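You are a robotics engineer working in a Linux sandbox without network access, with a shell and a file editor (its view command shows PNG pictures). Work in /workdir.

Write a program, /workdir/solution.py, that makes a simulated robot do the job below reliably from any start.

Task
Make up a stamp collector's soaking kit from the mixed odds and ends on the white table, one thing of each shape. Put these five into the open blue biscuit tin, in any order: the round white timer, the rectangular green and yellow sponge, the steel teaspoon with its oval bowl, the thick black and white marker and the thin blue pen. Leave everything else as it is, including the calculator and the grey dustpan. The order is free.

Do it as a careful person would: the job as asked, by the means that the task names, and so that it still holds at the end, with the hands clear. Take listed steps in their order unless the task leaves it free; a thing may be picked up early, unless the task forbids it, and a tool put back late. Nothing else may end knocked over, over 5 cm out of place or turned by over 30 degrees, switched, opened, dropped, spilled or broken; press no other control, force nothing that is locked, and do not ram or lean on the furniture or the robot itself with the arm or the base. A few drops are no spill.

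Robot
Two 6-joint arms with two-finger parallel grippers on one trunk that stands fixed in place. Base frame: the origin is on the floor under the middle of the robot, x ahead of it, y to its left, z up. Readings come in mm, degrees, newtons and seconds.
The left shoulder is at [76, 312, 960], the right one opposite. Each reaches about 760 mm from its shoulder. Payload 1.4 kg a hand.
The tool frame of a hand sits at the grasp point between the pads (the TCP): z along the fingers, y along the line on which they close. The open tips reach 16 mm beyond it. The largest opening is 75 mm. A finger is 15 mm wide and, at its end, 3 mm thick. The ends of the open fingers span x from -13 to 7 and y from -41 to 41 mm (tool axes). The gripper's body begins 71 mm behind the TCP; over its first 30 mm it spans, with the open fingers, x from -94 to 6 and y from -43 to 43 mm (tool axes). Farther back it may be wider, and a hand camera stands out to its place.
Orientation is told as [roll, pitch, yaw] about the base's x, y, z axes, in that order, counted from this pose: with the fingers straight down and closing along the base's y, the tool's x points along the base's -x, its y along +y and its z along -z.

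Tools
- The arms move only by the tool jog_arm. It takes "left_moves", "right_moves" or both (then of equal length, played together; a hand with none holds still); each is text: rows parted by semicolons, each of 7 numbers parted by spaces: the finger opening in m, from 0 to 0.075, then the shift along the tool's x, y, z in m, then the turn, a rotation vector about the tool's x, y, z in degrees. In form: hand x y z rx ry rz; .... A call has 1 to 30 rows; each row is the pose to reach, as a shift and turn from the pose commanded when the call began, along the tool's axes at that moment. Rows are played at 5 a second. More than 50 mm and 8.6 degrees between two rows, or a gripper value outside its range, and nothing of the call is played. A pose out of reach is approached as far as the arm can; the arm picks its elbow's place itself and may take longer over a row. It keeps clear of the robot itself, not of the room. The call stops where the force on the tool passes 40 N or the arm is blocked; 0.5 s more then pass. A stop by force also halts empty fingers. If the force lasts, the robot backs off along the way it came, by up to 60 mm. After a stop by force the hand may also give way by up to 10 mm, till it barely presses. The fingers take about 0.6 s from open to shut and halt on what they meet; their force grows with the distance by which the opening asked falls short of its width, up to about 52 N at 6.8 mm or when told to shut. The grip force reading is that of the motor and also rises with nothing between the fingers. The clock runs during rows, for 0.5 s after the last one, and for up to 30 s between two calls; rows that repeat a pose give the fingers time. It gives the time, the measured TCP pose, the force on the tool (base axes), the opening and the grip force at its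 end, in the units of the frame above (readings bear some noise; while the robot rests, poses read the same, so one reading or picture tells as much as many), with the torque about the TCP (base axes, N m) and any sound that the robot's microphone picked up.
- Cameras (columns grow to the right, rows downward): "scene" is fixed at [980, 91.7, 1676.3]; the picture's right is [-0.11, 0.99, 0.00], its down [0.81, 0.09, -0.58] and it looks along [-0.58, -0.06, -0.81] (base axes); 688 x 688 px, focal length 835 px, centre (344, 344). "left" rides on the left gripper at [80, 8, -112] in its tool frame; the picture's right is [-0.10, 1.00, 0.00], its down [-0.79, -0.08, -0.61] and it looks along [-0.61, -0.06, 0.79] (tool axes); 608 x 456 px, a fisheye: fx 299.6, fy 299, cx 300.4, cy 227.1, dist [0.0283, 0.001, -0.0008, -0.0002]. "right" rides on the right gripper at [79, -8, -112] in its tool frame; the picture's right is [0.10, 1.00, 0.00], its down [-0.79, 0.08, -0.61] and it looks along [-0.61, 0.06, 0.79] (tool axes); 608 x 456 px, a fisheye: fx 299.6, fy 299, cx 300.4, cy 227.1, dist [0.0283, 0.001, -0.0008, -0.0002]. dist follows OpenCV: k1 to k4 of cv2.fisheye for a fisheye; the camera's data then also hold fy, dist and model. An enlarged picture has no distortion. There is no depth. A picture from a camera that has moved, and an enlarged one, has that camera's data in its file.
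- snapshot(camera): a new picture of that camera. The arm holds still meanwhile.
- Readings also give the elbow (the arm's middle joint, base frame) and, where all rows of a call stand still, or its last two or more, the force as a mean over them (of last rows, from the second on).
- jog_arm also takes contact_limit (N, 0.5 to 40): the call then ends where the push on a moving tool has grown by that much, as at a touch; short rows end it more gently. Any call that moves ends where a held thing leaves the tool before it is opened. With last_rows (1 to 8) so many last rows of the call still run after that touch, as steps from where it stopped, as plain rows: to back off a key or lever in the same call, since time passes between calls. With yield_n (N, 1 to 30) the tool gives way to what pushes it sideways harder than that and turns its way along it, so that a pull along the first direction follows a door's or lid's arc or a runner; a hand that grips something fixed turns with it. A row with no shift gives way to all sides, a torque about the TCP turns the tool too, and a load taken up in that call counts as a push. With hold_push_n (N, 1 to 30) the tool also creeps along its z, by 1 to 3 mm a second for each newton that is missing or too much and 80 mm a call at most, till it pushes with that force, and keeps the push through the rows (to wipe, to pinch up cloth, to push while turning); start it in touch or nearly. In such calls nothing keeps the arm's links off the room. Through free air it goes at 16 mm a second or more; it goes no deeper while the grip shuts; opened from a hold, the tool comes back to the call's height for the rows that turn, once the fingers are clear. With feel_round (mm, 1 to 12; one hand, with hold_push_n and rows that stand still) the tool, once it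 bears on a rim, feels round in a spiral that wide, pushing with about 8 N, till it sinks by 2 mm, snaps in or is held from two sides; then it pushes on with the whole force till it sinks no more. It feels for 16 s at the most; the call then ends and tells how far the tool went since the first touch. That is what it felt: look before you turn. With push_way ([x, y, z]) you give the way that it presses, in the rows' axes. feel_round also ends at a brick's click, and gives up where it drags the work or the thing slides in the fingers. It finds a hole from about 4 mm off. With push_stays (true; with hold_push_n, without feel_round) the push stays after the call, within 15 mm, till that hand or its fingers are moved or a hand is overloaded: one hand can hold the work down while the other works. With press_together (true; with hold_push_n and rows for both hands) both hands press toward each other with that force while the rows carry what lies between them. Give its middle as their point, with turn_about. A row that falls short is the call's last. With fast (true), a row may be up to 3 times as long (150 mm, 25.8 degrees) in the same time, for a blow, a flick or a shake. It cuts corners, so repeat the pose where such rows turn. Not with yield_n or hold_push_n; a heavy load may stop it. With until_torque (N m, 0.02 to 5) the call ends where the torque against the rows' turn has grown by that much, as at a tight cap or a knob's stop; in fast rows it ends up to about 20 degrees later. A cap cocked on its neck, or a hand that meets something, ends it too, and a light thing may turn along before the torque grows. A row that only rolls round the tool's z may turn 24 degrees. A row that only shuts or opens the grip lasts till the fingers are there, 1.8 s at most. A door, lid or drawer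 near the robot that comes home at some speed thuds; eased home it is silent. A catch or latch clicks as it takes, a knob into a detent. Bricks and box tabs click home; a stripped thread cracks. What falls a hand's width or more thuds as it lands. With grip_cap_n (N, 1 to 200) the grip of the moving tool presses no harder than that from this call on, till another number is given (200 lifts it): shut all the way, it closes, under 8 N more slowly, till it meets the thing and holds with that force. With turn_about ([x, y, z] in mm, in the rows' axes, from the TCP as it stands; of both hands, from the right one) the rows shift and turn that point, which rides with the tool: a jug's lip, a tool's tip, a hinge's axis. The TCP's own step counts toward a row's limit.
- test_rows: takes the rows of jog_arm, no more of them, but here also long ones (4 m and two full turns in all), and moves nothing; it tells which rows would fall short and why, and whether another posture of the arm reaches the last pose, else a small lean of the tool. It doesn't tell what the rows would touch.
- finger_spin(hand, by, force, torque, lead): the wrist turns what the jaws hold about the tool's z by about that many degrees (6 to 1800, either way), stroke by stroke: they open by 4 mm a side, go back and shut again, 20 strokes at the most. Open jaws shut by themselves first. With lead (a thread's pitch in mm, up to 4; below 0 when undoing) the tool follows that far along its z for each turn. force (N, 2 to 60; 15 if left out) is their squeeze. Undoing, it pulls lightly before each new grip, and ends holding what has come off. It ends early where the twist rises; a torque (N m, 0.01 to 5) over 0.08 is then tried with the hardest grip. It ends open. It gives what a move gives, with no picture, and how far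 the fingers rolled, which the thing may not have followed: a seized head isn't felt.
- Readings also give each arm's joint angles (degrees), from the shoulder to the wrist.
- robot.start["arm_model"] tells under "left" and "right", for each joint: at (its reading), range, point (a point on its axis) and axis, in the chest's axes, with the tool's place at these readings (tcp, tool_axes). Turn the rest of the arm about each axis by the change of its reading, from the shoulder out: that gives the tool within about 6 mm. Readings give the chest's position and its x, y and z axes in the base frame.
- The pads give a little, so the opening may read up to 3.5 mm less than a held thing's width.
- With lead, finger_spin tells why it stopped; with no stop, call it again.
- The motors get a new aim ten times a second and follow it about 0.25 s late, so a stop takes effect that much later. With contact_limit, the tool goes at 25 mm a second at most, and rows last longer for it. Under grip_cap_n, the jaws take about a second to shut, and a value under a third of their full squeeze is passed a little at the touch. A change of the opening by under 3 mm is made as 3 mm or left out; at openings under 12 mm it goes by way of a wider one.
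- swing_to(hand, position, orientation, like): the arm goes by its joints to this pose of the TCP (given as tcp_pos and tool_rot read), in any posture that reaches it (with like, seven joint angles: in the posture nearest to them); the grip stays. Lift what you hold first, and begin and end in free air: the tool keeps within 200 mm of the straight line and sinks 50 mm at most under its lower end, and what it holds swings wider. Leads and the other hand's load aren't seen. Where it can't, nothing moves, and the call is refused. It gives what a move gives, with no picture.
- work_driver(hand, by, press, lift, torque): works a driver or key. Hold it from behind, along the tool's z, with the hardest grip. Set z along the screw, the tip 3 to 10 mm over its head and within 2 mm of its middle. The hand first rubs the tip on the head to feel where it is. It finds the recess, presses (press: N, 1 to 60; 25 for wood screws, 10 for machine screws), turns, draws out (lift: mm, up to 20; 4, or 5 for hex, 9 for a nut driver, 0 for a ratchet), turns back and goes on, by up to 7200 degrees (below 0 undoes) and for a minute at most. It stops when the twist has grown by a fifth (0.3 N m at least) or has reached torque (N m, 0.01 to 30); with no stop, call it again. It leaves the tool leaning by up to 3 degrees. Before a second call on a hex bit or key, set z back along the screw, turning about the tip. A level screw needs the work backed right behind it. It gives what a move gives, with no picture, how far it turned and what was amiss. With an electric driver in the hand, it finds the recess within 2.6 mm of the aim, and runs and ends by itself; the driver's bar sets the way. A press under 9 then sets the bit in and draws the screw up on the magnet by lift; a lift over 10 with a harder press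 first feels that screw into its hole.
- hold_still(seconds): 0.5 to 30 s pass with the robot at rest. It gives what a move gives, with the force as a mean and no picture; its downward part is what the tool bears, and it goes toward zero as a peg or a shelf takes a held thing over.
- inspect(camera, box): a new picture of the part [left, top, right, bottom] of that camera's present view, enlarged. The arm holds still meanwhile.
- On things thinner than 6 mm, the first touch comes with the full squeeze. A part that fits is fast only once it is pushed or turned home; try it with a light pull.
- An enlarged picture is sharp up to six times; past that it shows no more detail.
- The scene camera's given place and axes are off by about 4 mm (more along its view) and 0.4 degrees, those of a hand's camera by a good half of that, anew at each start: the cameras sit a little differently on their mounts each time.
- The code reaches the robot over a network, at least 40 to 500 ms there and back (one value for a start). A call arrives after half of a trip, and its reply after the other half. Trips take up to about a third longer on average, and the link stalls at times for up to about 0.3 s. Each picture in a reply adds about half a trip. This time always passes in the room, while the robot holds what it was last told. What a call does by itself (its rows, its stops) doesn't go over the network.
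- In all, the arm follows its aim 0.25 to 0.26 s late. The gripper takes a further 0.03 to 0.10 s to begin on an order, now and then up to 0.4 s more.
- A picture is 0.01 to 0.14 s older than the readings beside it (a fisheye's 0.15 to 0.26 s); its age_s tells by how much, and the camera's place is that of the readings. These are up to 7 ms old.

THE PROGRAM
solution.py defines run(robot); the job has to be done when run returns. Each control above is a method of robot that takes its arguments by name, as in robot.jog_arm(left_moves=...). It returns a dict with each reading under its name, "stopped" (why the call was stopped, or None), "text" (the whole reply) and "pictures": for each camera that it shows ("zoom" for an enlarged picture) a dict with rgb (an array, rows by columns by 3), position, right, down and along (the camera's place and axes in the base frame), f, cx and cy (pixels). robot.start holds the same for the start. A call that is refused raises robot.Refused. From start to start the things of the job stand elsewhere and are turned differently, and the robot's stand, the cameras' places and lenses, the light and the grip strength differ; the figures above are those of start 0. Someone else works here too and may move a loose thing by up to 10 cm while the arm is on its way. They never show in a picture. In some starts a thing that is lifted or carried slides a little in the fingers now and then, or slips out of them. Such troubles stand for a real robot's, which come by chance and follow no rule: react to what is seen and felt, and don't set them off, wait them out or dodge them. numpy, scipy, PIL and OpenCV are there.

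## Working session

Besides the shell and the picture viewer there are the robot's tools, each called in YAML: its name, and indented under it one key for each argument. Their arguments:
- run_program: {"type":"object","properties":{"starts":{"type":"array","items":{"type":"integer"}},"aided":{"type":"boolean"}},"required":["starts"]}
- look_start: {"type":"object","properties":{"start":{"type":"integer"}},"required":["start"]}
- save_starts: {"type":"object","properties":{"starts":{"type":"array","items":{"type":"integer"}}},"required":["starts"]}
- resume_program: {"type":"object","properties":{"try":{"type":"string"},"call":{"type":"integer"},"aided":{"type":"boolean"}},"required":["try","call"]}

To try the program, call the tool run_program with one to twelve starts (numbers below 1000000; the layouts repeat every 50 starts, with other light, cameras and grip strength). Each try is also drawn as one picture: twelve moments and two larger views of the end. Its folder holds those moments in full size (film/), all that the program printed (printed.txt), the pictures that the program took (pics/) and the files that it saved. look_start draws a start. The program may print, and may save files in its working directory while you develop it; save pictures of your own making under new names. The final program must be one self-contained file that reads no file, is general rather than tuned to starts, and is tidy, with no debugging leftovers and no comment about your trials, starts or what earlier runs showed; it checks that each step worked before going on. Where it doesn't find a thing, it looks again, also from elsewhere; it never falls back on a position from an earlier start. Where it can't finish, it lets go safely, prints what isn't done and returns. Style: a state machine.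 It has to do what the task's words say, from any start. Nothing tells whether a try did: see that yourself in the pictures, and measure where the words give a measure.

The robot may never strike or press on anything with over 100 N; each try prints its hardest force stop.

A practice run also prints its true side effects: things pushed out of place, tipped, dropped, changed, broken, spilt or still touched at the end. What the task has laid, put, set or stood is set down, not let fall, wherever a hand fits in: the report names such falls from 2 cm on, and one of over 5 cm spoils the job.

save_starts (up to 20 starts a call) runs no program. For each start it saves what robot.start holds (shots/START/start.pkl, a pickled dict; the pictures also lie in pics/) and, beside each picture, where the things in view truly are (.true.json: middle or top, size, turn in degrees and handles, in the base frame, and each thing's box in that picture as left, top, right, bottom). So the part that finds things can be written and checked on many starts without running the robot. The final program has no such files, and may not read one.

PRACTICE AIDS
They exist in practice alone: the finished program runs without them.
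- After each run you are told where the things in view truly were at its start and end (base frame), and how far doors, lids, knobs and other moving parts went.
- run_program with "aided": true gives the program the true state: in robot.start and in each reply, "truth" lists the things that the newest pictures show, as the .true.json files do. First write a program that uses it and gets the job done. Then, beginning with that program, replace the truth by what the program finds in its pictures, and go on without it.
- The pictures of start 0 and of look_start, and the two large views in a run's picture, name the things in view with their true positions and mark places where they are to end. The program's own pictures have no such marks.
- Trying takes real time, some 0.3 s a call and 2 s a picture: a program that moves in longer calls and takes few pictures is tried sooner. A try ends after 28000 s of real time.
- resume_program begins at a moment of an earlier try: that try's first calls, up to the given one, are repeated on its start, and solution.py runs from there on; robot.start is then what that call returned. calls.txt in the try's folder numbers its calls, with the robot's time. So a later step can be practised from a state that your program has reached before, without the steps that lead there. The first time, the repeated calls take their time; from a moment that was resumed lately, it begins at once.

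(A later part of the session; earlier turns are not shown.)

```bash
cd /workdir && ls && wc -l src/*.py && cat src/a_geom.py src/b_shapes.py
```

```text
ba.pkl
ba.py
brief.sh
build.sh
cal2.py
crop.py
debug.py
dev0.py
errs.pkl
errs.py
fing.py
fing2.py
fing3.py
geo.py
geo2.py
handerr.py
lib.py
mont.py
pics
replay.py
runs
shots
solution.py
src
src_v1
start0
t1.py
t2.py
t3.py
tab.py
test_false.py
test_plan.py
test_scene.py
test_world.py
truecam.py
v1.py
v2.py
v3.py
v4.py
z1.py
z2.py
   92 src/a_geom.py
   62 src/b_shapes.py
  244 src/c_vision.py
   96 src/d_body.py
  262 src/e_world.py
  216 src/f_plan.py
  171 src/g_arm.py
  252 src/h_job.py
 1395 total
"""Puts the timer, sponge, teaspoon, marker and pen into the biscuit tin.

Lengths are in mm and angles in degrees, unless a name says otherwise. A pose is a 4 x 4 matrix.
"""
from collections import Counter, namedtuple
from copy import copy
from dataclasses import dataclass
from enum import Enum, auto

import cv2
import numpy as np
from scipy.spatial.transform import Rotation

TABLE = 750.0
UP = np.array([0.0, 0.0, 1.0])
FINGERS_DOWN = np.diag([-1.0, 1.0, -1.0])
WORK_AREA = np.array([[230.0, -570.0], [820.0, 440.0]])


# ---------------------------------------------------------------- geometry

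def unit(v):
    return v / np.maximum(np.linalg.norm(v, axis=-1, keepdims=True), 1e-9)


def pose(rotation, position):
    """One pose, or a stack of them."""
    out = np.zeros(np.broadcast_shapes(np.shape(rotation)[:-2], np.shape(position)[:-1]) + (4, 4))
    out[..., :3, :3], out[..., :3, 3], out[..., 3, 3] = rotation, position, 1.0
    return out


def turn(axes, angles):
    return Rotation.from_euler(axes, angles, degrees=True).as_matrix()


def flat_pose(x, y, z, yaw):
    return pose(turn("z", yaw), np.stack(np.broadcast_arrays(x, y, z), -1))


def inverse(p):
    back = np.swapaxes(p[..., :3, :3], -1, -2)
    return pose(back, -(back @ p[..., :3, 3:])[..., 0])


def yaw_of(p):
    return np.degrees(np.arctan2(p[..., 1, 0], p[..., 0, 0]))


def apply(p, points):
    return points @ np.swapaxes(p[..., :3, :3], -1, -2) + p[..., None, :3, 3]


def shifted(p, shift):
    return pose(p[..., :3, :3], p[..., :3, 3] + shift)


def nudged(p, twist):
    """The pose turned about its own origin (twist[:3]) and shifted (twist[3:]), in base axes."""
    rotation = Rotation.from_rotvec(twist[..., :3], degrees=True).as_matrix()
    return pose(rotation @ p[..., :3, :3], p[..., :3, 3] + twist[..., 3:])


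def twist_between(a, b):
    return np.r_[Rotation.from_matrix(b[:3, :3] @ a[:3, :3].T).as_rotvec(degrees=True), b[:3, 3] - a[:3, 3]]


def separation(a, b):
    """How far two poses lie apart in plan view, and by what angle they differ."""
    twist = twist_between(a, b)
    return np.linalg.norm(twist[3:5]), np.linalg.norm(twist[:3])


def grid(*axes):
    return np.stack(np.meshgrid(*axes, indexing="ij"), -1).reshape(-1, len(axes)).astype(float)


def wire(corners, spacing):
    """Points along a chain of corners."""
    run = np.r_[0, np.cumsum(np.linalg.norm(np.diff(corners, axis=0), axis=1))]
    along = np.linspace(0, run[-1], int(run[-1] / spacing) + 2)
    return np.stack([np.interp(along, run, column) for column in np.transpose(corners)], 1)


def wrapped(angle, period=360.0):
    return (angle + period / 2) % period - period / 2


def ramp(value, low, high):
    return np.clip((value - low) / (high - low), 0.0, 1.0)


# ---------------------------------------------------------------- what the things look like

Part = namedtuple("Part", "points cue weight")


def lathe(*rings, stretch=1.0, at=0.0):
    """Rings (radius, height) about z."""
    a = np.linspace(0, 2 * np.pi, 60, endpoint=False)
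    return np.vstack([np.c_[at + stretch * r * np.cos(a), r * np.sin(a), np.full_like(a, z)] for r, z in rings])


def rod(height, *rings):
    """Rings (place along x, radius) about a level axis."""
    a = np.linspace(0, 2 * np.pi, 20, endpoint=False)
    return np.vstack([np.c_[np.full_like(a, x), r * np.cos(a), height + r * np.sin(a)] for x, r in rings])


def slab(length, width, corner, bottom, top):
    rings = lathe((corner, bottom), (corner, top))
    return rings + np.sign(rings + 1e-9) * [length / 2 - corner, width / 2 - corner, 0]


def mirrored(*corners):
    return np.array([(x, side * y, z) for x, y, z in corners for side in (-1.0, 1.0)])


@dataclass(frozen=True, eq=False)
class Shape:
    """Convex coloured parts about the middle of the footprint, x along the length."""
    name: str
    parts: tuple
    size: tuple
    period: float  # the turn about z after which it looks the same; 0 for round things
    sure: float    # the least match that counts as having seen it


TIN = Shape("biscuit tin", (
    Part(lathe((96.9, 83.7)), "mouth", 1.0),
    Part(lathe((97.4, 0.8), (97, 82.7)), "blue", 1.0)), (196, 196, 85), 0, 0.45)
TIMER = Shape("timer", (
    Part(lathe((31, 35.2), (31, 46), (30.6, 52), (28.5, 56), (20, 61)), "light", 1.0),
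    Part(lathe((30.7, 0), (30.7, 33)), "grey", 0.25)), (62, 62, 61), 0, 0.7)
SPONGE = Shape("sponge", (
    Part(slab(93.5, 63, 7, 24.6, 30.5), "green", 1.0),
    Part(slab(93.5, 63.5, 7, 1, 24), "yellow", 0.3)), (92, 62, 31), 180, 0.5)
MARKER = Shape("marker", (
    Part(rod(8.5, (19, 8.8), (64, 8.8), (67.3, 7.5)), "dark", 1.0),
    Part(rod(8.5, (-59, 8), (19, 8)), "light", 0.7),
    Part(rod(8.5, (-67.2, 7.6), (-59, 8.2)), "dark", 0.5)), (135, 18, 18), 360, 0.6)
PEN = Shape("pen", (
    Part(rod(5, (-61.8, 3.5), (-58, 4.8), (19.4, 4.8)), "blue", 1.0),
    Part(rod(5, (19.4, 4.5), (52.7, 4.5)), "dark", 0.7)), (142, 10, 10), 360, 0.55)
SPOON = Shape("teaspoon", (
    Part(lathe((14.1, 10.5), (7, 2), stretch=1.62, at=46), "steel", 1.0),
    Part(mirrored((-70, 1.5, 2), (-67, 3.9, 2), (-58, 4.3, 3.3), (21, 1.6, 11.5)), "steel", 1.0)), (140, 29, 14), 360, 0.58)
PAN = Shape("dustpan", (
    Part(mirrored((-152.6, 121.5, 1), (10, 120, 45), (61.3, 122, 45), (60.3, 122, 0)), "tray", 1.0),
    Part(mirrored((64, 10.7, 36), (64, 10.7, 50), (182, 10.7, 44), (182, 10.7, 57)), "tray", 0.3)), (380, 245, 64), 360, 0.42)
FUNNEL = Shape("jar with funnel", (
    Part(lathe((43, 141), (38, 112)), "teal", 1.0),), (124, 124, 145), 0, 0.35)
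```

```bash
cd /workdir && cat src/c_vision.py src/d_body.py
```

```text
# ---------------------------------------------------------------- seeing

SHADED_CUES = ("light", "grey", "mouth", "finger")  # parts that may be lighter or darker than what is behind them


def disc(radius):
    """A round mask for growing and shrinking regions."""
    span = np.arange(-int(radius), int(radius) + 1)
    return (np.hypot(span[:, None], span) <= int(radius) + 0.5).astype(np.uint8)


class View:
    """A picture, the pose of its camera, and maps of how well each pixel suits each colour cue."""

    def __init__(self, picture, white=None):
        self.picture = picture
        u, _, vt = np.linalg.svd(np.c_[picture["right"], picture["down"], picture["along"]])
        self.camera = pose(u @ vt, picture["position"])
        rgb = cv2.GaussianBlur(picture["rgb"].astype(np.float32), (0, 0), 0.7)
        level = rgb.sum(2)
        self.open = cv2.erode((cv2.blur(level, (5, 5)) > 24).astype(np.float32), np.ones((5, 5)))
        self.white = np.median(rgb[level > np.percentile(level, 65)], axis=0) if white is None else white
        self.rgb = rgb / self.white
        self.cues = self.colour_cues()

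    @property
    def eye(self):
        return self.camera[:3, 3]

    def seen_from(self, camera):
        """The same picture for another camera pose, with a mask of its own."""
        other = copy(self)
        other.camera, other.open = camera, self.open.copy()
        return other

    def colour_cues(self):
        """For each cue, the maps that tell the inside of a part from what lies around it."""
        red, green, blue = cv2.split(np.log((self.rgb + 0.06) / 1.06))
        light = (red + green + blue) / 3
        plain = ramp(np.maximum(abs(blue - green), abs(red - green)), 0.4, 0.2)
        pixel = self.pixel_size(np.r_[self.eye[:2], TABLE])
        contrast = cv2.morphologyEx(light, cv2.MORPH_GRADIENT, disc(1))
        busy = cv2.morphologyEx(ramp(contrast, 0.11, 0.24), cv2.MORPH_CLOSE, disc(np.clip(3.5 / pixel, 1, 15)))
        steel = cv2.erode(busy, disc(1))
        blueness = ramp(np.minimum(blue - green, (blue - red) / 2), 0.1, 0.36)
        tray = 2 * ramp(light, -0.1, -0.7)
        inside = {
            "blue": blueness,
            "green": ramp(green - np.maximum(red, blue), 0.05, 0.3),
            "yellow": ramp(np.minimum(red, green) - blue, 0.15, 0.55),
            "teal": ramp(np.minimum(green, blue) - red, 0.15, 0.45) * ramp(blue - green, 0.35, 0.22),
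            "dark": ramp(light, -0.75, -1.25) * plain,
            "tray": tray * plain * ramp(light, -2.4, -2.0),
            "steel": steel,
            "light": ramp(light, -0.6, -0.3) * plain,
            "grey": ramp(light, -0.25, -0.5) * plain,
            "mouth": 1 - blueness,
            "finger": ramp(light, -0.7, -1.2),
            "table": ramp(light, -0.42, -0.3) * plain * (1 - busy),
        }
        outside = {**inside, **dict.fromkeys(SHADED_CUES, red), "tray": tray,
                   "steel": np.maximum(steel, 1 - ramp(light, -0.85, -0.65) * plain)}
        return {cue: (inside[cue], outside[cue]) for cue in inside}

    def pixel_size(self, point):
        return np.linalg.norm(point - self.eye) / self.picture["f"]

    def project(self, points):
        p = self.picture
        q = (points - self.eye) @ self.camera[:3, :3]
        if p.get("model") == "fisheye":
            radius = np.hypot(q[..., 0], q[..., 1]) + 1e-9
            angle = np.minimum(np.arctan2(radius, q[..., 2]), 1.6)
            scale = angle * (1 + sum(k * angle ** (2 * i + 2) for i, k in enumerate(p["dist"]))) / radius
        else:
            scale = 1 / np.maximum(q[..., 2], 1e-3)
        return np.stack([p["cx"] - 0.5 + p["f"] * scale * q[..., 0],
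                         p["cy"] - 0.5 + p.get("fy", p["f"]) * scale * q[..., 1]], -1).astype(np.float32)

    def box_around(self, points):
        """A square of the picture that shows points with a margin."""
        pixels, size = self.project(points), np.array(self.open.shape[::-1])
        side = np.clip(1.5 * np.ptp(pixels, axis=0).max(), size.max() / 5, size.min())
        corner = np.clip((pixels.min(0) + pixels.max(0) - side) / 2, 0, size - side)
        return [int(value) for value in (*corner, *(corner + side))]

    def cover(self, points, margin):
        """The pixels that a convex body takes up."""
        hull = cv2.convexHull(np.clip(self.project(points), -5000, 5000).astype(np.int32))
        mask = cv2.fillConvexPoly(np.zeros_like(self.open), hull, 1.0)
        return cv2.polylines(mask, [hull], True, 1.0, 2 * margin)

    def block(self, points, margin=3):
        self.open *= 1 - self.cover(points, margin)

    @staticmethod
    def read(image, pixels):
        return cv2.remap(image, pixels, None, cv2.INTER_LINEAR)


Outline = namedtuple("Outline", "part points normals")


class Sighting(namedtuple("Sighting", "pose rows gaps match shown")):
    """A fitted pose, its linearised edge gaps, how well its outline matches and how much of that is in view."""

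    @property
    def merit(self):
        return self.match * min(self.shown, 0.7)

    def beats(self, level):
        """Whether the match passes a level, which rises when little of the outline is in view."""
        return self.shown > 0.22 and self.match > level + max(0.5 - self.shown, 0.0)


def edge_strength(cue, own, other, inner, outer):
    """How much the step from the inner to the outer samples of a cue's two maps looks like a part's border."""
    if cue in SHADED_CUES:
        step = abs(other[inner] - other[outer])
        return own[inner] * step / (step + 0.08)
    return np.clip(own[inner] - other[outer], 0, 1)


def outlines(shape, at, eye, spacing):
    """Points on the visible border of each part, with outward normals square to the line of sight."""
    clouds = [apply(at, part.points) for part in shape.parts]
    ahead = unit(np.vstack(clouds).mean(0) - eye)
    across = unit(np.cross(ahead, [0.31, 0.83, 0.47]))
    axes = np.c_[across, np.cross(ahead, across), ahead]
    depth = np.linalg.norm(clouds[0].mean(0) - eye)

    def flatten(points):
        q = (points - eye) @ axes
        return (depth * q[:, :2] / np.maximum(q[:, 2:], 1.0)).astype(np.float32)

    order = np.argsort([np.linalg.norm(cloud.mean(0) - eye) for cloud in clouds])
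    found, nearer = [], []
    for i in order:
        flat = flatten(clouds[i])
        loop = cv2.convexHull(flat, returnPoints=False).ravel()
        corners = clouds[i][np.r_[loop, loop[0]]]
        run = np.r_[0, np.cumsum(np.linalg.norm(np.diff(flat[np.r_[loop, loop[0]]], axis=0), axis=1))]
        count = int(np.clip(run[-1] / spacing, 8, 300 / spacing))
        along = (np.arange(count) + 0.5) * run[-1] / count
        points = np.stack([np.interp(along, run, corners[:, k]) for k in range(3)], 1)
        side = np.searchsorted(run, along) - 1
        normals = unit(np.cross(corners[side + 1] - corners[side], points - eye))
        normals *= np.sign(np.sum(normals * (points - clouds[i].mean(0))))
        keep = np.ones(count, bool)
        for hull in nearer:
            keep &= [cv2.pointPolygonTest(hull, tuple(p), True) < 0 for p in flatten(points - 1.5 * normals).tolist()]
        nearer.append(flat[loop])
        if keep.sum() >= 3:
            found.append(Outline(shape.parts[i], points[keep], normals[keep]))
    return found


def candidates(view, shape, area, base, yaws, count):
    """The level poses on a surface at height base whose outline suits the picture best."""
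    cell = max(2.0, shape.size[1] / 45)
    pad = int(1.3 * shape.size[0] / 2 / cell + shape.size[2] / cell) + 6
    height = base + shape.parts[0].points[:, 2].mean()
    tiles = np.ceil((area[1] - area[0]) / np.clip(4000 * cell / shape.size[2], 130, 400)).astype(int)
    extent = (area[1] - area[0]) / tiles
    nx, ny = np.ceil(extent / cell).astype(int)
    found = []
    for corner in area[0] + grid(range(tiles[0]), range(tiles[1])) * extent:
        middle = corner + extent / 2
        spots = corner + cell * grid(range(-pad, nx + pad), range(-pad, ny + pad))
        pixels = view.project(np.c_[spots, np.full(len(spots), height)]).reshape(nx + 2 * pad, ny + 2 * pad, 2)
        seen = view.read(view.open, pixels) > 0.99
        if not seen.any():
            continue
        maps = {part.cue: [np.where(seen, view.read(image, pixels), np.nan) for image in view.cues[part.cue]]
                for part in shape.parts}

        def windows(points):
            spot = view.eye[:2] + (points[:, :2] - view.eye[:2]) * (view.eye[2] - height) / (view.eye[2] - points[:, 2:])
            cells = np.clip(np.round((spot - middle) / cell).astype(int) + pad, 0, 2 * pad)
            return [np.s_[i:i + nx, j:j + ny] for i, j in cells]

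        best, best_yaw = np.zeros((nx, ny), np.float32), np.zeros((nx, ny))
        for yaw in yaws:
            score, weights = np.zeros((nx, ny), np.float32), 0.0
            for part, points, normals in outlines(shape, flat_pose(*middle, base, yaw), view.eye, 9.0):
                inset = min(2.5 * cell, 0.35 * np.ptp(part.points[:, 1]))
                total = np.zeros((nx, ny), np.float32)
                for i, o in zip(windows(points - inset * normals), windows(points + 2.2 * cell * normals)):
                    total += np.fmax(edge_strength(part.cue, *maps[part.cue], i, o), 0)
                score += part.weight * np.sqrt(total / len(points))
                weights += part.weight
            score /= weights
            best_yaw[score > best] = yaw
            best = np.maximum(best, score)
        peaks = np.argwhere((best == cv2.dilate(best, np.ones((11, 11)))) & (best > 0.35))
        found += [(best[i, j], flat_pose(*(corner + cell * np.array([i, j])), base, best_yaw[i, j])) for i, j in peaks]
    return [p for _, p in sorted(found, key=lambda item: -item[0])[:count]]


def edges(view, outline, reach):
    """For each outline point: how far outward the border lies, how clear it is, and whether it is in view."""
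    part, points, normals = outline
    step = max(0.5 * view.pixel_size(points.mean(0)), 0.35)
    half = int(np.ceil(reach / step)) + 5
    offsets = step * np.arange(-half, half + 1)
    pixels = view.project(points[:, None] + offsets[:, None] * normals[:, None])
    own, other, rgb, seen = (view.read(image, pixels) for image in (*view.cues[part.cue], view.rgb, view.open))
    strength = edge_strength(part.cue, own, other, np.s_[:, :-6], np.s_[:, 6:])
    strength *= np.minimum(seen[:, :-6], seen[:, 6:]) > 0.99
    slope = np.linalg.norm(rgb[:, 4:-2] - rgb[:, 2:-4], axis=2)
    offsets = offsets[3:-3]
    peak = np.argmax(strength * np.exp(-0.3 * (offsets / reach) ** 2), 1)
    slope *= abs(offsets - offsets[peak, None]) < 4.5 * step
    crest = np.maximum(slope - 0.7 * slope.max(1, keepdims=True), 0) + 1e-12
    return (crest @ offsets / crest.sum(1), strength[np.arange(len(points)), peak],
            seen[:, half - 3:half + 4].min(1) > 0.99)


def fit(view, shape, guess, spread):
    """Moves a pose until the shape's outline lies on the picture's edges; spread is the prior of its twist."""
    at = guess
    pixel = view.pixel_size(guess[:3, 3])
    noise = max(0.6 * pixel, 0.5)
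    for reach in (16.0, 12.0)[:int(shape.size[1] // 90)] + (9.0, 7.0, 5.0, 4.0, 3.0, 2.5, 2.5):
        rows, gaps, match, weights, shown = [], [], 0.0, 1e-9, []
        for outline in outlines(shape, at, view.eye, 3.0):
            part, points, normals = outline
            gap, strength, seen = edges(view, outline, max(min(reach, 0.6 * np.ptp(part.points[:, 1])), 1.5 * pixel))
            trust = ramp(strength, 0.2, 0.55) * seen
            root = np.sqrt(part.weight * trust / (1 + (gap / max(reach / 2.5, noise)) ** 2))
            rows.append(root[:, None] * np.c_[np.radians(np.cross(points - at[:3, 3], normals)), normals])
            gaps.append(root * gap)
            match += part.weight * np.sqrt(np.sum(trust * ramp(abs(gap), 2 * noise + 1, noise + 0.5)) * seen.mean() / len(gap))
            weights += part.weight * seen.mean()
            shown += list(seen)
        if not rows:
            return Sighting(at, np.zeros((0, 6)), np.zeros(0), 0.0, 0.0)
        rows, gaps = np.vstack(rows) / (2.5 * noise), np.concatenate(gaps) / (2.5 * noise)
        prior = np.diag(1 / np.square(spread))
        move = np.linalg.solve(rows.T @ rows + prior, rows.T @ gaps + prior @ twist_between(at, guess))
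        at = nudged(at, move)
    return Sighting(at, rows, gaps - rows @ move, (match / weights) ** 2, float(np.mean(shown)))


# ---------------------------------------------------------------- the hand's form, in tool axes

# Cuts through a finger from its tip to its root: z, the x of its slanted edge, its thickness.
FINGER = np.array([(15.6, -5.3, 2.9), (4, -16.2, 4.9), (-12, -26.8, 7.9), (-25, -35.2, 13.5),
                   (-35, -41.3, 17.6), (-45, -62, 21.9), (-55, -96, 25), (-68, -96, 25)])
FINGER_BACK = 6.1
FULL_OPENING = 75.0
PAD = np.array([0.0, 0.0, 8.0])
WRIST = np.array([[-44.0, 0.0, -166.5]])
MOTOR = grid((-72, -16), (-30, 30), (-190, -84))


def finger_edge(gap, side, slanted, outer):
    """One of the four long edges of a finger, from its tip to its root."""
    z, edge, thickness = FINGER.T
    return np.c_[np.where(slanted, edge, FINGER_BACK), side * (gap / 2 + outer * thickness), z]


def finger_edges(gap, side):
    return np.array([finger_edge(gap, side, slanted, outer) for slanted in (0, 1) for outer in (0, 1)])


def fingertips(gap):
    return np.vstack([finger_edges(gap, side)[:, 0] for side in (-1, 1)])


def hand_bodies(gap):
    """The convex parts of a hand that its own camera sees."""
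    pieces = [finger_edges(gap, side)[:, i:i + 2].reshape(-1, 3) for side in (-1, 1) for i in range(len(FINGER) - 1)]
    cuts = np.linspace(-1, 1, 6) * max(gap / 2 + 25, 45)
    return pieces + [grid((-96, 7), cuts[i:i + 2], (-84, -63)) for i in range(5)] + [MOTOR]


def hand_points(gap):
    """Points on the edges by which a hand could touch something."""
    fingers = [wire(edge, 6.0) for side in (-1, 1) for edge in finger_edges(gap, side)]
    rims = [wire(np.array([(-94, -43, z), (7, -43, z), (7, 43, z), (-94, 43, z), (-94, -43, z)]), 9.0) for z in (-62, -84)]
    stalk = grid(range(-16, 75, 9), (-14, 14), (-113,))
    camera = grid((70, 80, 90, 101), (-23, 0, 23), (-135, -120, -104))
    return np.vstack(fingers + rims + [stalk, camera, MOTOR, lathe((70, 0))[::4] + WRIST])


def finger_offset(view, gap):
    """How far the fingers lie from where a view in tool axes expects them."""
    points, normals = [], []
    for side in (-1, 1):
        corners = np.vstack([finger_edge(gap, side, 0, 1)[6::-1], finger_edge(gap, side, 0, 0)[:1],
                             finger_edge(gap, side, 1, 0)[:5]])
        steps = np.repeat(np.diff(corners, axis=0), 4, axis=0)
        points.append(np.repeat(corners[:-1], 4, axis=0) + steps * (np.arange(len(steps))[:, None] % 4 + 0.5) / 4)
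        normals.append(side * unit(np.cross(points[-1] - view.eye, steps)))
    points, normals, offset = np.vstack(points), np.vstack(normals), np.zeros(3)
    for reach in (7.0, 6.0, 4.0, 3.0, 2.0, 1.5):
        gaps, strength, seen = edges(view, Outline(Part(None, "finger", 1.0), points + offset, normals), reach)
        weights = ramp(strength, 0.3, 0.6) * seen / (1 + (3 * gaps / reach) ** 2)
        offset += np.linalg.solve(normals.T * weights @ normals + 0.06 * np.eye(3), normals.T * weights @ gaps - 0.06 * offset)
    return offset


# ---------------------------------------------------------------- the arms' reach

SHOULDERS = {"left": np.array([60.0, 300.0, 960.0]), "right": np.array([60.0, -300.0, 960.0])}
SHOULDER_OFFSET, UPPER_ARM, FOREARM, WRIST_LINK = 20.0, 264.0, 252.0, 73.7


def bearing(side, point):
    return np.degrees(np.arctan2(point[..., 1] - SHOULDERS[side][1], point[..., 0] - SHOULDERS[side][0]))


def posture(side, tool):
    """The wrist's bearing, distance and height from the shoulder, then the hand's tilt, side lean and roll."""
    wrist = apply(tool, WRIST)[..., 0, :]
    azimuth, offset = bearing(side, wrist), wrist - SHOULDERS[side]
    angles = Rotation.from_matrix(turn("z", -azimuth) @ tool[..., :3, :3] @ FINGERS_DOWN).as_euler("YXZ", degrees=True)
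    place = np.stack([azimuth, np.hypot(offset[..., 0], offset[..., 1]), offset[..., 2]], -1)
    return np.concatenate([place, angles * [-1, 1, 1]], -1)


def tool_in(side, postures):
    azimuth, distance, height = np.moveaxis(postures[..., :3], -1, 0)
    around = turn("z", azimuth)
    rotation = around @ turn("YXZ", postures[..., 3:] * [-1, 1, 1]) @ FINGERS_DOWN
    wrist = SHOULDERS[side] + distance[..., None] * around[..., 0] + height[..., None] * UP
    return pose(rotation, wrist - rotation @ WRIST[0])


def slack(side, tool):
    """Roughly how many mm a pose lies inside the arm's reach and joint ranges."""
    _, distance, height, tilt, lean, roll = np.moveaxis(posture(side, tool), -1, 0)
    out = distance - SHOULDER_OFFSET - WRIST_LINK * np.sin(np.radians(tilt))
    up = height + WRIST_LINK * np.cos(np.radians(tilt))
    span = np.hypot(out, up)
    bend = np.arccos(np.clip((FOREARM ** 2 + span ** 2 - UPPER_ARM ** 2) / (2 * FOREARM * span), -1, 1))
    wrist_angle = 76 + np.degrees(np.arctan2(up, out) - bend) - tilt
    return np.min([UPPER_ARM + FOREARM - 4 - span, out - 150,
                   3 * (87 - wrist_angle), 3 * (80 - abs(lean)), 3 * (116 - abs(roll))], axis=0)
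```

```bash
cd /workdir && cat src/e_world.py
```

```text
# ---------------------------------------------------------------- keeping track of the table

KIT = (SPOON, PEN, SPONGE, MARKER, TIMER)
LANDMARKS = (TIN, SPONGE, TIMER, MARKER, PEN, PAN, SPOON)  # the surest first
SHAPES = (FUNNEL, *LANDMARKS)
MOUTH = TIN.parts[0].points
TIN_RADIUS, TIN_FLOOR, PAN_FLOOR = 95.0, 4.0, 3.5
MAP_CELL = 4.0

# Standard deviations of twists (three angles, three shifts).
ERROR_AT_START = {"left": (3.5, 3.5, 3, 5, 5, 5), "right": (3.5, 3.5, 3, 5, 5, 5), "scene": (0.4, 0.4, 0.4, 5, 5, 7)}
ERROR_PER_ROW = np.array([0.3, 0.3, 0.25, 1.2, 1.2, 1.2])
SIGHTING_NOISE = np.array([0.4, 0.4, 0.4, 0.6, 0.6, 0.8])
NEWLY_FOUND = np.array([1.0, 1.0, 30, 40, 40, 1.2])
SEARCH_SPREAD = np.array([1.5, 1.5, 20, 20, 20, 1.5])
JUST_LAID = np.array([3.0, 3.0, 8, 8, 8, 2.5])
ON_A_HEAP = np.array([5.0, 5.0, 20, 20, 20, 6.0])
CERTAIN = 0.8  # a match that needs no closer look

# A picture with the told pose of what carries its camera, the camera's pose on that, and the camera's way to take one.
Shot = namedtuple("Shot", "camera view told mount take")


def body(shape, at):
    return apply(at, np.vstack([part.points for part in shape.parts]))


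def spin_range(shape, middle=0.0, reach=180.0):
    """The turns about z at which a shape is looked for."""
    if not shape.period:
        return [middle]
    reach = min(reach, shape.period / 2)
    return middle + np.arange(-np.floor(reach / 6), np.floor(reach / 6) + 1) * 6


class World:
    """A Kalman filter over the things' poses and the errors of the arms' readings and of the scene camera.

    An arm's error is a twist of its hand, in axes that turn with the arm.
    """

    def __init__(self):
        self.at = {}
        self.error = {camera: np.zeros(6) for camera in ERROR_AT_START}
        self.slot = {key: slice(6 * i, 6 * i + 6) for i, key in enumerate((*SHAPES, *self.error))}
        self.covariance = np.zeros((6 * len(self.slot),) * 2)
        for camera, spread in ERROR_AT_START.items():
            self.loosen(camera, spread)
        self.map_size = np.ceil((WORK_AREA[1] - WORK_AREA[0]) / MAP_CELL).astype(int)
        self.bare = np.zeros(self.map_size, bool)

    def loosen(self, key, spread):
        self.covariance[self.slot[key], self.slot[key]] += np.diag(np.square(spread))

    def put(self, shape, at, spread):
        self.at[shape] = at
        self.covariance[self.slot[shape], :] = self.covariance[:, self.slot[shape]] = 0.0
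        self.loosen(shape, spread)

    def in_tin(self, point):
        return TIN in self.at and np.linalg.norm(point[:2] - self.at[TIN][:2, 3]) < TIN_RADIUS

    def packed(self, shape):
        return shape in KIT and shape in self.at and self.in_tin(self.at[shape][:3, 3])

    def contents(self):
        return [thing for thing in KIT if self.packed(thing)]

    def floor(self, point):
        """The height of what a thing of the kit would lie on at a point."""
        if self.in_tin(point):
            return TABLE + TIN_FLOOR
        if PAN in self.at:
            x, y, _ = apply(inverse(self.at[PAN]), point[None])[0]
            if -153 < x < 62 and abs(y) < 122:
                return TABLE + PAN_FLOOR * ramp(x, -153, -125)
        return TABLE

    # -- readings and true poses

    @staticmethod
    def error_axes(camera, told):
        if camera == "scene":
            return np.eye(6)
        return np.kron(np.eye(2), turn("z", bearing(camera, apply(told, WRIST)[..., 0, :])))

    def corrected(self, camera, told):
        """The true pose of a hand or of the scene camera."""
        return nudged(told, self.error_axes(camera, told) @ self.error[camera])

    def as_read(self, side, tool):
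        """The reading at which a hand truly has a pose."""
        told = tool
        for _ in range(2):
            told = nudged(tool, -self.error_axes(side, told) @ self.error[side])
        return told

    def slack(self, side, tool):
        return slack(side, self.as_read(side, tool))

    # -- the filter

    def sensitivity(self, shot, shape):
        """How the state moves the pose at which a thing appears in a shot."""
        carried = np.eye(6)
        carried[3:, :3] = np.radians(np.cross(np.eye(3), self.at[shape][:3, 3] - shot.told[:3, 3]).T)
        rows = np.zeros((6, len(self.covariance)))
        rows[:, self.slot[shape]] = np.eye(6)
        rows[:, self.slot[shot.camera]] = -carried @ self.error_axes(shot.camera, shot.told)
        return rows

    def absorb(self, shot, shape, sighting, gate=np.inf):
        """Updates the state by a sighting, unless it is too unlikely."""
        q, rows = np.linalg.qr(sighting.rows)
        surprise = q.T @ sighting.gaps - rows @ twist_between(sighting.pose, self.at[shape])
        model = rows @ self.sensitivity(shot, shape)
        expected = model @ self.covariance @ model.T + rows * SIGHTING_NOISE ** 2 @ rows.T + np.eye(len(rows))
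        if surprise @ np.linalg.solve(expected, surprise) > gate:
            return False
        gain = np.linalg.solve(expected, model @ self.covariance).T
        step = gain @ surprise
        self.covariance -= gain @ expected @ gain.T
        for key in self.at:
            self.at[key] = nudged(self.at[key], step[self.slot[key]])
        for key in self.error:
            self.error[key] += step[self.slot[key]]
        return True

    def relocate(self, shot, shape, sighting):
        """Starts afresh with a thing that is new or has been moved; what is in the tin goes with the tin."""
        position = sighting.pose[:3, 3]
        if shape is TIN and TIN in self.at:
            shift = (position - self.at[TIN][:3, 3]) * [1, 1, 0]
            for thing in self.contents():
                self.put(thing, shifted(self.at[thing], shift), JUST_LAID)
        if shape in KIT and self.in_tin(position):
            self.put(shape, sighting.pose, ON_A_HEAP)
        else:
            height = self.floor(position) if shape in KIT else TABLE
            self.put(shape, flat_pose(*position[:2], height, yaw_of(sighting.pose)), NEWLY_FOUND)
        self.absorb(shot, shape, sighting)

    # -- finding things in a shot

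    def view_of(self, shot):
        return shot.view.seen_from(self.corrected(shot.camera, shot.told) @ shot.mount)

    def guesses(self, shot, view, shape):
        """Likely apparent poses of a known thing, each with the spread that is left about it."""
        at, model = self.at[shape], self.sensitivity(shot, shape)
        doubt = model @ self.covariance @ model.T + np.diag(SIGHTING_NOISE ** 2)
        ray = at[:3, 3] - view.eye
        level = np.c_[np.zeros((3, 2)), [0, 0, 1], np.eye(3, 2) * [[1], [1], [0]], np.r_[-ray[:2] / ray[2], 0]]
        level = level if shape.period else level[:2]
        expected = level @ doubt @ level.T
        gain = np.linalg.solve(expected + 2 * np.eye(len(level)), level @ doubt).T
        spread = 2 * np.sqrt(np.diag(doubt))
        yield at, spread
        reach = 3 * np.sqrt(np.diag(expected)[:2, None].T) + 8
        for found in candidates(view, shape, at[:2, 3] + [[-1], [1]] * reach, at[2, 3],
                                spin_range(shape, yaw_of(at), 1.5 * spread[2]), 2):
            offset = np.r_[found[:2, 3] - at[:2, 3], wrapped(yaw_of(found) - yaw_of(at))]
            yield nudged(at, gain @ offset[:len(level)]), spread

    def track(self, shot, shape, may_have_moved):
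        """Looks for a thing near where it should be, and tells whether it is there."""
        view, at = self.view_of(shot), self.at[shape]
        distance = np.linalg.norm(at[:3, 3] - view.eye)
        if self.packed(shape):
            view.open *= view.cover(apply(self.at[TIN], MOUTH), 1)
        for other in {TIN, TIMER, SPONGE} & set(self.at) - {shape}:
            nested = TIN in (shape, other) and (self.packed(shape) or self.packed(other))
            if not nested and np.linalg.norm(self.at[other][:3, 3] - view.eye) < distance:
                view.block(body(other, self.at[other]), 2)
        border = np.vstack([outline.points for outline in outlines(shape, at, view.eye, 6.0)])
        if view.read(view.open, view.project(border)[None]).mean() < 0.25 or view.pixel_size(at[:3, 3]) > 2.2:
            return False
        best = max((fit(view, shape, *guess) for guess in self.guesses(shot, view, shape)), key=lambda s: s.merit)
        if best.beats(0.8 * shape.sure) and self.absorb(shot, shape, best, gate=35.0):
            return True
        if may_have_moved and best.beats(max(shape.sure, 0.65)):
            self.relocate(shot, shape, best)
            return True
        return False

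    def hunches(self, shot, shape, area, inside, level):
        """The likeliest sightings of a thing all over an area, inside the tin or outside it."""
        view = self.view_of(shot)
        if inside:
            view.open *= view.cover(apply(self.at[TIN], MOUTH), 1)
        for other, at in self.at.items():
            holds_it = other is PAN or (other is TIN and inside) or (shape is TIN and self.packed(other))
            if other is not shape and not holds_it:
                for part in other.parts:
                    view.block(apply(at, part.points), 1)
        found = []
        for at in candidates(view, shape, area, TABLE + inside * TIN_FLOOR, spin_range(shape), 5):
            if shape in KIT:
                at = shifted(at, (self.floor(at[:3, 3]) - at[2, 3]) * UP)
            spread = ON_A_HEAP if inside else SEARCH_SPREAD
            sighting = fit(view, shape, fit(view, shape, at, spread).pose, spread)
            where = sighting.pose[:3, 3]
            if view.pixel_size(where) < 2.0 and (shape not in KIT or self.in_tin(where) == inside):
                found.append(sighting)
        return sorted((s for s in found if s.beats(level)), key=lambda s: -s.merit)

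    def search(self, shot, shape, inside):
        """Looks for a thing inside or outside the tin, enlarging what is doubtful. Tells whether it was found."""
        area = self.at[TIN][:2, 3] + [[-TIN_RADIUS], [TIN_RADIUS]] if inside else WORK_AREA
        level = shape.sure + 0.15 * (self.packed(shape) and not inside)
        for sighting in self.hunches(shot, shape, area, inside, 0.72 * level)[:3]:
            source = shot
            if shape in KIT and sighting.match < CERTAIN:
                source = shot.take(self.view_of(shot).box_around(body(shape, sighting.pose)), shot.view.white)
                closer = self.hunches(source, shape, sighting.pose[:2, 3] + [[-25], [25]], inside, level)
                sighting = closer[0] if closer else None
            if sighting and sighting.beats(level):
                self.relocate(source, shape, sighting)
                return True
        return False

    def observe(self, shot, on_table=(), in_tin=()):
        """Updates the known things by a shot and searches it for the named ones. Gives those that it shows."""
        seen = {shape for shape in LANDMARKS if shape in self.at and self.track(shot, shape, shape in (*on_table, *in_tin))}
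        for shape in SHAPES:
            if shape in on_table and (shape not in seen or self.packed(shape)) and self.search(shot, shape, False):
                seen.add(shape)
            if shape in in_tin and shape not in seen and TIN in self.at and self.search(shot, shape, True):
                seen.add(shape)
        if len(seen) >= 2 and TIN in self.at:
            self.note_bare_table(self.view_of(shot))
        return seen

    def note_bare_table(self, view):
        spots = WORK_AREA[0] + MAP_CELL * grid(*map(range, self.map_size))
        points = np.c_[spots, np.full(len(spots), TABLE)].reshape(*self.map_size, 3)
        near = np.linalg.norm(points - view.eye, axis=2) < min(2.0 * view.picture["f"], 2.5 * (view.eye[2] - TABLE))
        light = near & (view.read(view.cues["table"][0] * view.open, view.project(points)) > 0.7)
        _, patches = cv2.connectedComponents(cv2.erode(light.astype(np.uint8), np.ones((3, 3))))
        beside_tin = np.linalg.norm(points[..., :2] - self.at[TIN][:2, 3], axis=2) < TIN_RADIUS + 50
        table = np.isin(patches, patches[beside_tin & (patches > 0)])
        self.bare |= cv2.dilate(table.astype(np.uint8), np.ones((3, 3))) > 0


def take_picture(robot, camera, box=None):
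    if box:
        return robot.inspect(camera=camera, box=box)["pictures"]["zoom"]
    return robot.snapshot(camera=camera)["pictures"][camera]


class SceneCamera:
    def __init__(self, robot, world):
        self.robot, self.world = robot, world

    def shot(self, box=None, white=None, picture=None):
        view = View(picture or take_picture(self.robot, "scene", box), white)
        return Shot("scene", view, view.camera, np.eye(4), self.shot)

    def look(self, on_table=(), in_tin=(), picture=None):
        return self.world.observe(self.shot(picture=picture), on_table, in_tin)
```

```bash
cd /workdir && cat src/f_plan.py
```

```text
# ---------------------------------------------------------------- planning grips and places

@dataclass(frozen=True)
class Handling:
    width: float    # where it is gripped
    gaps: tuple     # the finger gaps between which it is held
    opening: float  # of the fingers as they come down around it
    force: float    # of the squeeze, in N
    offsets: tuple  # grip points along its length
    height: float   # of its long axis
    tips: float     # how high above its bottom the fingertips stay
    bank: float     # how far the hand may lean along its closing line
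    edge: float     # how far aside of its long axis it touches the ground when it leans
    spot: tuple     # its place in the tin, away from the shoulder and to the left

    @property
    def release(self):
        return min(self.width + 11, FULL_OPENING)


HANDLING = {
    PEN: Handling(10, (3, 16), 34, 28, (-12, 0, 12), 5, 0, 24, 0, (0, -26)),
    MARKER: Handling(17, (9, 24), 38, 28, (-15, 0, 15), 8.5, 0, 28, 0, (0, -40)),
    SPOON: Handling(5, (1.2, 12), 34, 30, (-2,), 8, 0, 12, 8, (0, -50)),
    SPONGE: Handling(62, (18, 68), 75, 11, (-26, 0, 26), 16, 7, 12, 31, (0, 30)),
    TIMER: Handling(62, (52, 68), 75, 28, (0,), 15, 6, 4, 31, (6, 30)),
}
HIGHEST_FALL = 42.0
PITCHES = (4, 10, 16, 22, 28, 34, 40, 46)
GOOD_ENOUGH = 9.0

# tool: the hand's pose. held: the thing's pose in tool axes once it is gripped.
Grip = namedtuple("Grip", "cost side tool held")
# at: where the thing comes to rest. fall: how far above that it is let go.
Place = namedtuple("Place", "cost tool at fall")


def solid_pieces(shape):
    """Convex pieces of a thing that a hand or a carried thing could meet."""
    if shape is TIN:
        ring = lathe((TIN_RADIUS + 1, 85))
        return [np.array(pair) for pair in zip(ring, np.roll(ring, 1, axis=0))]
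    if shape is PAN:
        wall = wire(np.array([(-153, 121, 3), (10, 121, 45), (61, 121, 45)]), 20.0)
        walls = [wall[i:i + 2] * (1, side, 1) for side in (-1, 1) for i in range(len(wall) - 1)]
        return walls + [mirrored((49, 121, 46), (62, 121, 46)), PAN.parts[1].points]
    if shape is FUNNEL:
        return [lathe((66, 145))]
    if shape is PEN:
        return [rod(5, (-71, 2), (-58, 5), (71, 5))]
    return [part.points for part in shape.parts]


def underside(shape):
    """Points all over the bottom of a thing."""
    length, width, _ = shape.size
    if not shape.period:
        return lathe((width / 2, 0), (width / 3, 0), (width / 6, 0))[::3]
    if shape is SPOON:
        return np.vstack([grid(np.linspace(-70, 20, 12), (-3, 3), (0,)), lathe((14, 2), stretch=1.62, at=46)[::4]])
    return grid(np.linspace(-length / 2, length / 2, 14), np.linspace(-width / 2, width / 2, 2 + width // 12), (0,))


class Relief:
    """The height of everything known around a point."""

    def __init__(self, world, centre, without=(), reach=280.0, cell=1.0):
        self.corner, self.cell = np.asarray(centre[:2]) - reach, cell
        self.grown = {0: np.zeros((int(2 * reach / cell),) * 2, np.float32)}
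        pieces = [apply(at, piece) for shape, at in world.at.items() if shape not in without for piece in solid_pieces(shape)]
        for piece in sorted(pieces, key=lambda piece: piece[:, 2].max()):
            cv2.fillConvexPoly(self.grown[0], cv2.convexHull(self.cells(piece)[:, ::-1].copy()), piece[:, 2].max())

    def cells(self, points):
        return np.round((points[..., :2] - self.corner) / self.cell).astype(np.int32)

    def heights(self, points, margin):
        """The height of the highest thing within a margin of each point."""
        if margin not in self.grown:
            self.grown[margin] = cv2.dilate(self.grown[0], disc(round(margin / self.cell)))
        cells = np.clip(self.cells(points), 0, len(self.grown[0]) - 1)
        return self.grown[margin][cells[..., 0], cells[..., 1]]

    def lift(self, points, margin):
        """How far each cloud of points has to rise to pass over everything with a margin."""
        return (self.heights(points, margin) - points[..., 2]).max(-1)


def reach_cost(slack_left):
    return np.where(slack_left < 0, np.inf, 4 * ramp(slack_left, 26, 0) ** 2)


def held_pose(shape, flip, pitch, offset):
    """Where a thing lies in a hand that grips it at a pitch, facing along it or (flipped) against it."""
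    handling = HANDLING[shape]
    rotation = turn("ZY", np.stack(np.broadcast_arrays(flip, -np.asarray(pitch)), -1)) @ FINGERS_DOWN
    position = np.multiply.outer(offset, (1.0, 0, 0)) - rotation @ PAD
    position[..., 2] = handling.tips - (rotation @ fingertips(0).T)[..., 2, :].min(-1)
    return inverse(pose(rotation, position))


def banked(shape, banks):
    """Rolls of a thing about its long axis."""
    axis = shifted(np.eye(4), HANDLING[shape].height * UP)
    return axis @ pose(turn("x", banks), np.zeros(3)) @ inverse(axis)


def grips(world, side, shape):
    """The ways in which a hand can grip a thing, the best first."""
    handling, at = HANDLING[shape], world.at[shape]
    banks = np.arange(-handling.bank, handling.bank + 1, 4)
    spins = (yaw_of(at),) if shape.period else bearing(side, at[:3, 3]) + np.arange(-80, 100, 10)
    spin, flip, pitch, offset, bank = grid(spins, (0, 180), PITCHES, handling.offsets, banks).T
    held = held_pose(shape, flip, pitch, offset)
    base = np.maximum(world.floor(at[:3, 3]), at[2, 3] - 3)
    leaning = flat_pose(*at[:2, 3], base, spin) @ banked(shape, bank)
    tool = leaning @ inverse(held)
    rise = base + handling.tips - apply(tool, fingertips(handling.width))[..., 2].min(-1)
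    tool = shifted(tool, leaning[:, :3, 2] * (rise / leaning[:, 2, 2])[:, None])

    cost = reach_cost(world.slack(side, tool)) + 3 * (bank / max(handling.bank, 12)) ** 2 + abs(offset) / 40
    cost += ((pitch - 16) / 30) ** 2 + (posture(side, tool)[:, 5] / 110) ** 2
    usable = np.flatnonzero(np.isfinite(cost))
    relief, points = Relief(world, at[:3, 3], without=(shape,)), apply(tool[usable], hand_points(handling.opening))
    for margin, price in ((1, np.inf), (4, 4.0), (7, 1.5), (12, 0.7)):
        cost[usable] += np.where(relief.lift(points, margin) > 1 - margin / 2, price, 0.0)
    return [Grip(cost[i], side, tool[i], held[i]) for i in np.argsort(cost) if np.isfinite(cost[i])]


def best_place(world, side, shape, held, poses, banks, cost, relief):
    """Picks among level poses of a thing on a floor, with the hand's banks and the costs so far, and lifts it clear."""
    below = apply(poses, underside(shape))
    floor = poses[0, 2, 3]
    support = np.maximum(relief.heights(below, 0), floor)
    rest = (support - below[..., 2]).max(-1)
    lift = np.maximum(rest, relief.lift(below, 4))
    uneven = (support < support.max(-1, keepdims=True) - 4).mean(-1)
    cost = cost + rest / 25 + uneven * (30 if shape is TIMER else 2) + 1.2 * (relief.lift(below, 9) > lift + 20)
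    settled = (np.median(support, axis=-1) - floor) * (shape.size[1] > 40)  # narrow things may roll off what is below
    lift += HANDLING[shape].edge * abs(np.sin(np.radians(banks)))
    tool = shifted(poses, lift[:, None] * UP) @ banked(shape, banks) @ inverse(held)
    above = shifted(tool, (80 - lift[:, None]) * UP)
    cost += reach_cost(np.minimum(world.slack(side, tool), world.slack(side, above) + 10))
    chosen = np.argsort(cost + (lift - settled) / 8)[:4000]
    poses, tool, cost, lift, settled = (values[chosen] for values in (poses, tool, cost, lift, settled))

    points = apply(tool, hand_points(HANDLING[shape].release))
    extra = np.maximum(np.maximum(relief.lift(points, 5), floor - 2 - points[..., 2].min(-1)), 0)
    fall = lift + extra - settled
    cost += fall / 10 + np.maximum(fall - 12, 0) / 2 + 1.5 * (relief.lift(points, 10) > extra + 10)
    cost[fall > HIGHEST_FALL] = np.inf
    i = np.argmin(cost)
    return Place(cost[i], shifted(tool[i], extra[i] * UP), shifted(poses[i], settled[i] * UP), fall[i])


def facing(held):
    """The turn about z from a held thing's length to the way that the hand points."""
    return yaw_of(inverse(held) @ pose(FINGERS_DOWN, np.zeros(3)))


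def place_in_tin(world, side, shape, held, relief):
    handling, centre = HANDLING[shape], world.at[TIN][:3, 3]
    tin = flat_pose(*centre[:2], TABLE + TIN_FLOOR, bearing(side, centre))
    steps = np.arange(-66, 67, 4)
    x, y, swing, lean = grid(steps, steps, (-40, -24, -12, 0, 12, 24, 40), (0, 0.4, 0.7, 1)).T
    poses = flat_pose(x, y, 0.0, swing - facing(held))
    outward = -np.sign(np.sum(poses[:, :2, 1] * poses[:, :2, 3], axis=1))
    banks = -outward * lean * handling.bank
    inside = np.linalg.norm(apply(poses, underside(shape))[..., :2], axis=-1).max(-1) < TIN_RADIUS - 4
    cost = np.hypot(x - handling.spot[0], y - handling.spot[1]) / (10 if shape.period else 30)
    cost += abs(swing) / (16 if shape.period else 60) + 0.8 * lean
    return best_place(world, side, shape, held, tin @ poses[inside], banks[inside], cost[inside], relief)


def place_for_relay(world, side, shape, held, relief):
    """A place on the bare table from which the right hand can take a thing on to the tin."""
    centre = world.at[TIN][:3, 3]
    x, y, heading = grid(np.arange(320, 600, 12), np.arange(-320, 120, 14), np.arange(-180, 180, 12)).T
    poses = flat_pose(x, y, TABLE, heading)
    bare = cv2.distanceTransform(np.pad(world.bare[1:-1, 1:-1], 1).astype(np.uint8), cv2.DIST_L2, 3) * MAP_CELL
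    cells = np.round((apply(poses, underside(shape)[::3])[..., :2] - WORK_AREA[0]) / MAP_CELL).astype(int)
    room = bare[np.clip(cells[..., 0], 0, len(bare) - 1), np.clip(cells[..., 1], 0, bare.shape[1] - 1)].min(-1)
    poses, room = poses[room > 10], room[room > 10]
    if not len(poses):
        return Place(np.inf, None, None, 0.0)
    pitch = np.clip((np.linalg.norm(centre[:2] - SHOULDERS["right"][:2]) - 440) / 4.5, 16, 42)
    onward = []
    for flip in (0, 180):
        tool = poses @ inverse(held_pose(shape, flip, pitch, 0.0))
        crowded = relief.lift(apply(tool, hand_points(FULL_OPENING)[::4]), 14) > 0
        onward.append(reach_cost(world.slack("right", tool) - 10) + (posture("right", tool)[:, 5] / 70) ** 2 + 6 * crowded)
    cost = np.min(onward, axis=0) + 5 * ramp(room, 50, 10) ** 2 + (posture(side, poses @ inverse(held))[:, 5] / 110) ** 2
    return best_place(world, side, shape, held, poses, np.zeros(len(poses)), cost, relief)


def plan_place(world, side, shape, held, to_tin):
    relief = Relief(world, world.at[TIN][:3, 3], without=(shape,), reach=280.0 if to_tin else 460.0, cell=1.0 if to_tin else 2.0)
    return (place_in_tin if to_tin else place_for_relay)(world, side, shape, held, relief)


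def plan_move(world, shape, sides, relay_allowed):
    """The grip to use next, and whether it takes the thing to the tin or only to a relay place."""
    options = {side: grips(world, side, shape) for side in sides}
    best, best_cost, tried = None, np.inf, set()
    for grip in options.get("right", ()):
        kind = tuple(np.round(grip.held[[0, 0, 2], [2, 3, 3]], 2)) if shape.period else abs(round(grip.held[0, 2], 2))
        if kind not in tried and grip.cost < best_cost:
            tried.add(kind)
            cost = grip.cost + plan_place(world, "right", shape, grip.held, True).cost
            if cost < best_cost:
                best, best_cost = (grip, True), cost
    if relay_allowed and (best is None or best[0].cost > 4 or best_cost > 2 * GOOD_ENOUGH):
        for grip in sorted((grip for side in sides for grip in options[side][:4]), key=lambda grip: grip.cost):
            if (best is None or grip.cost + 2 < best[0].cost) and plan_place(world, grip.side, shape, grip.held, False).cost < GOOD_ENOUGH:
                return grip, False
    return best
```

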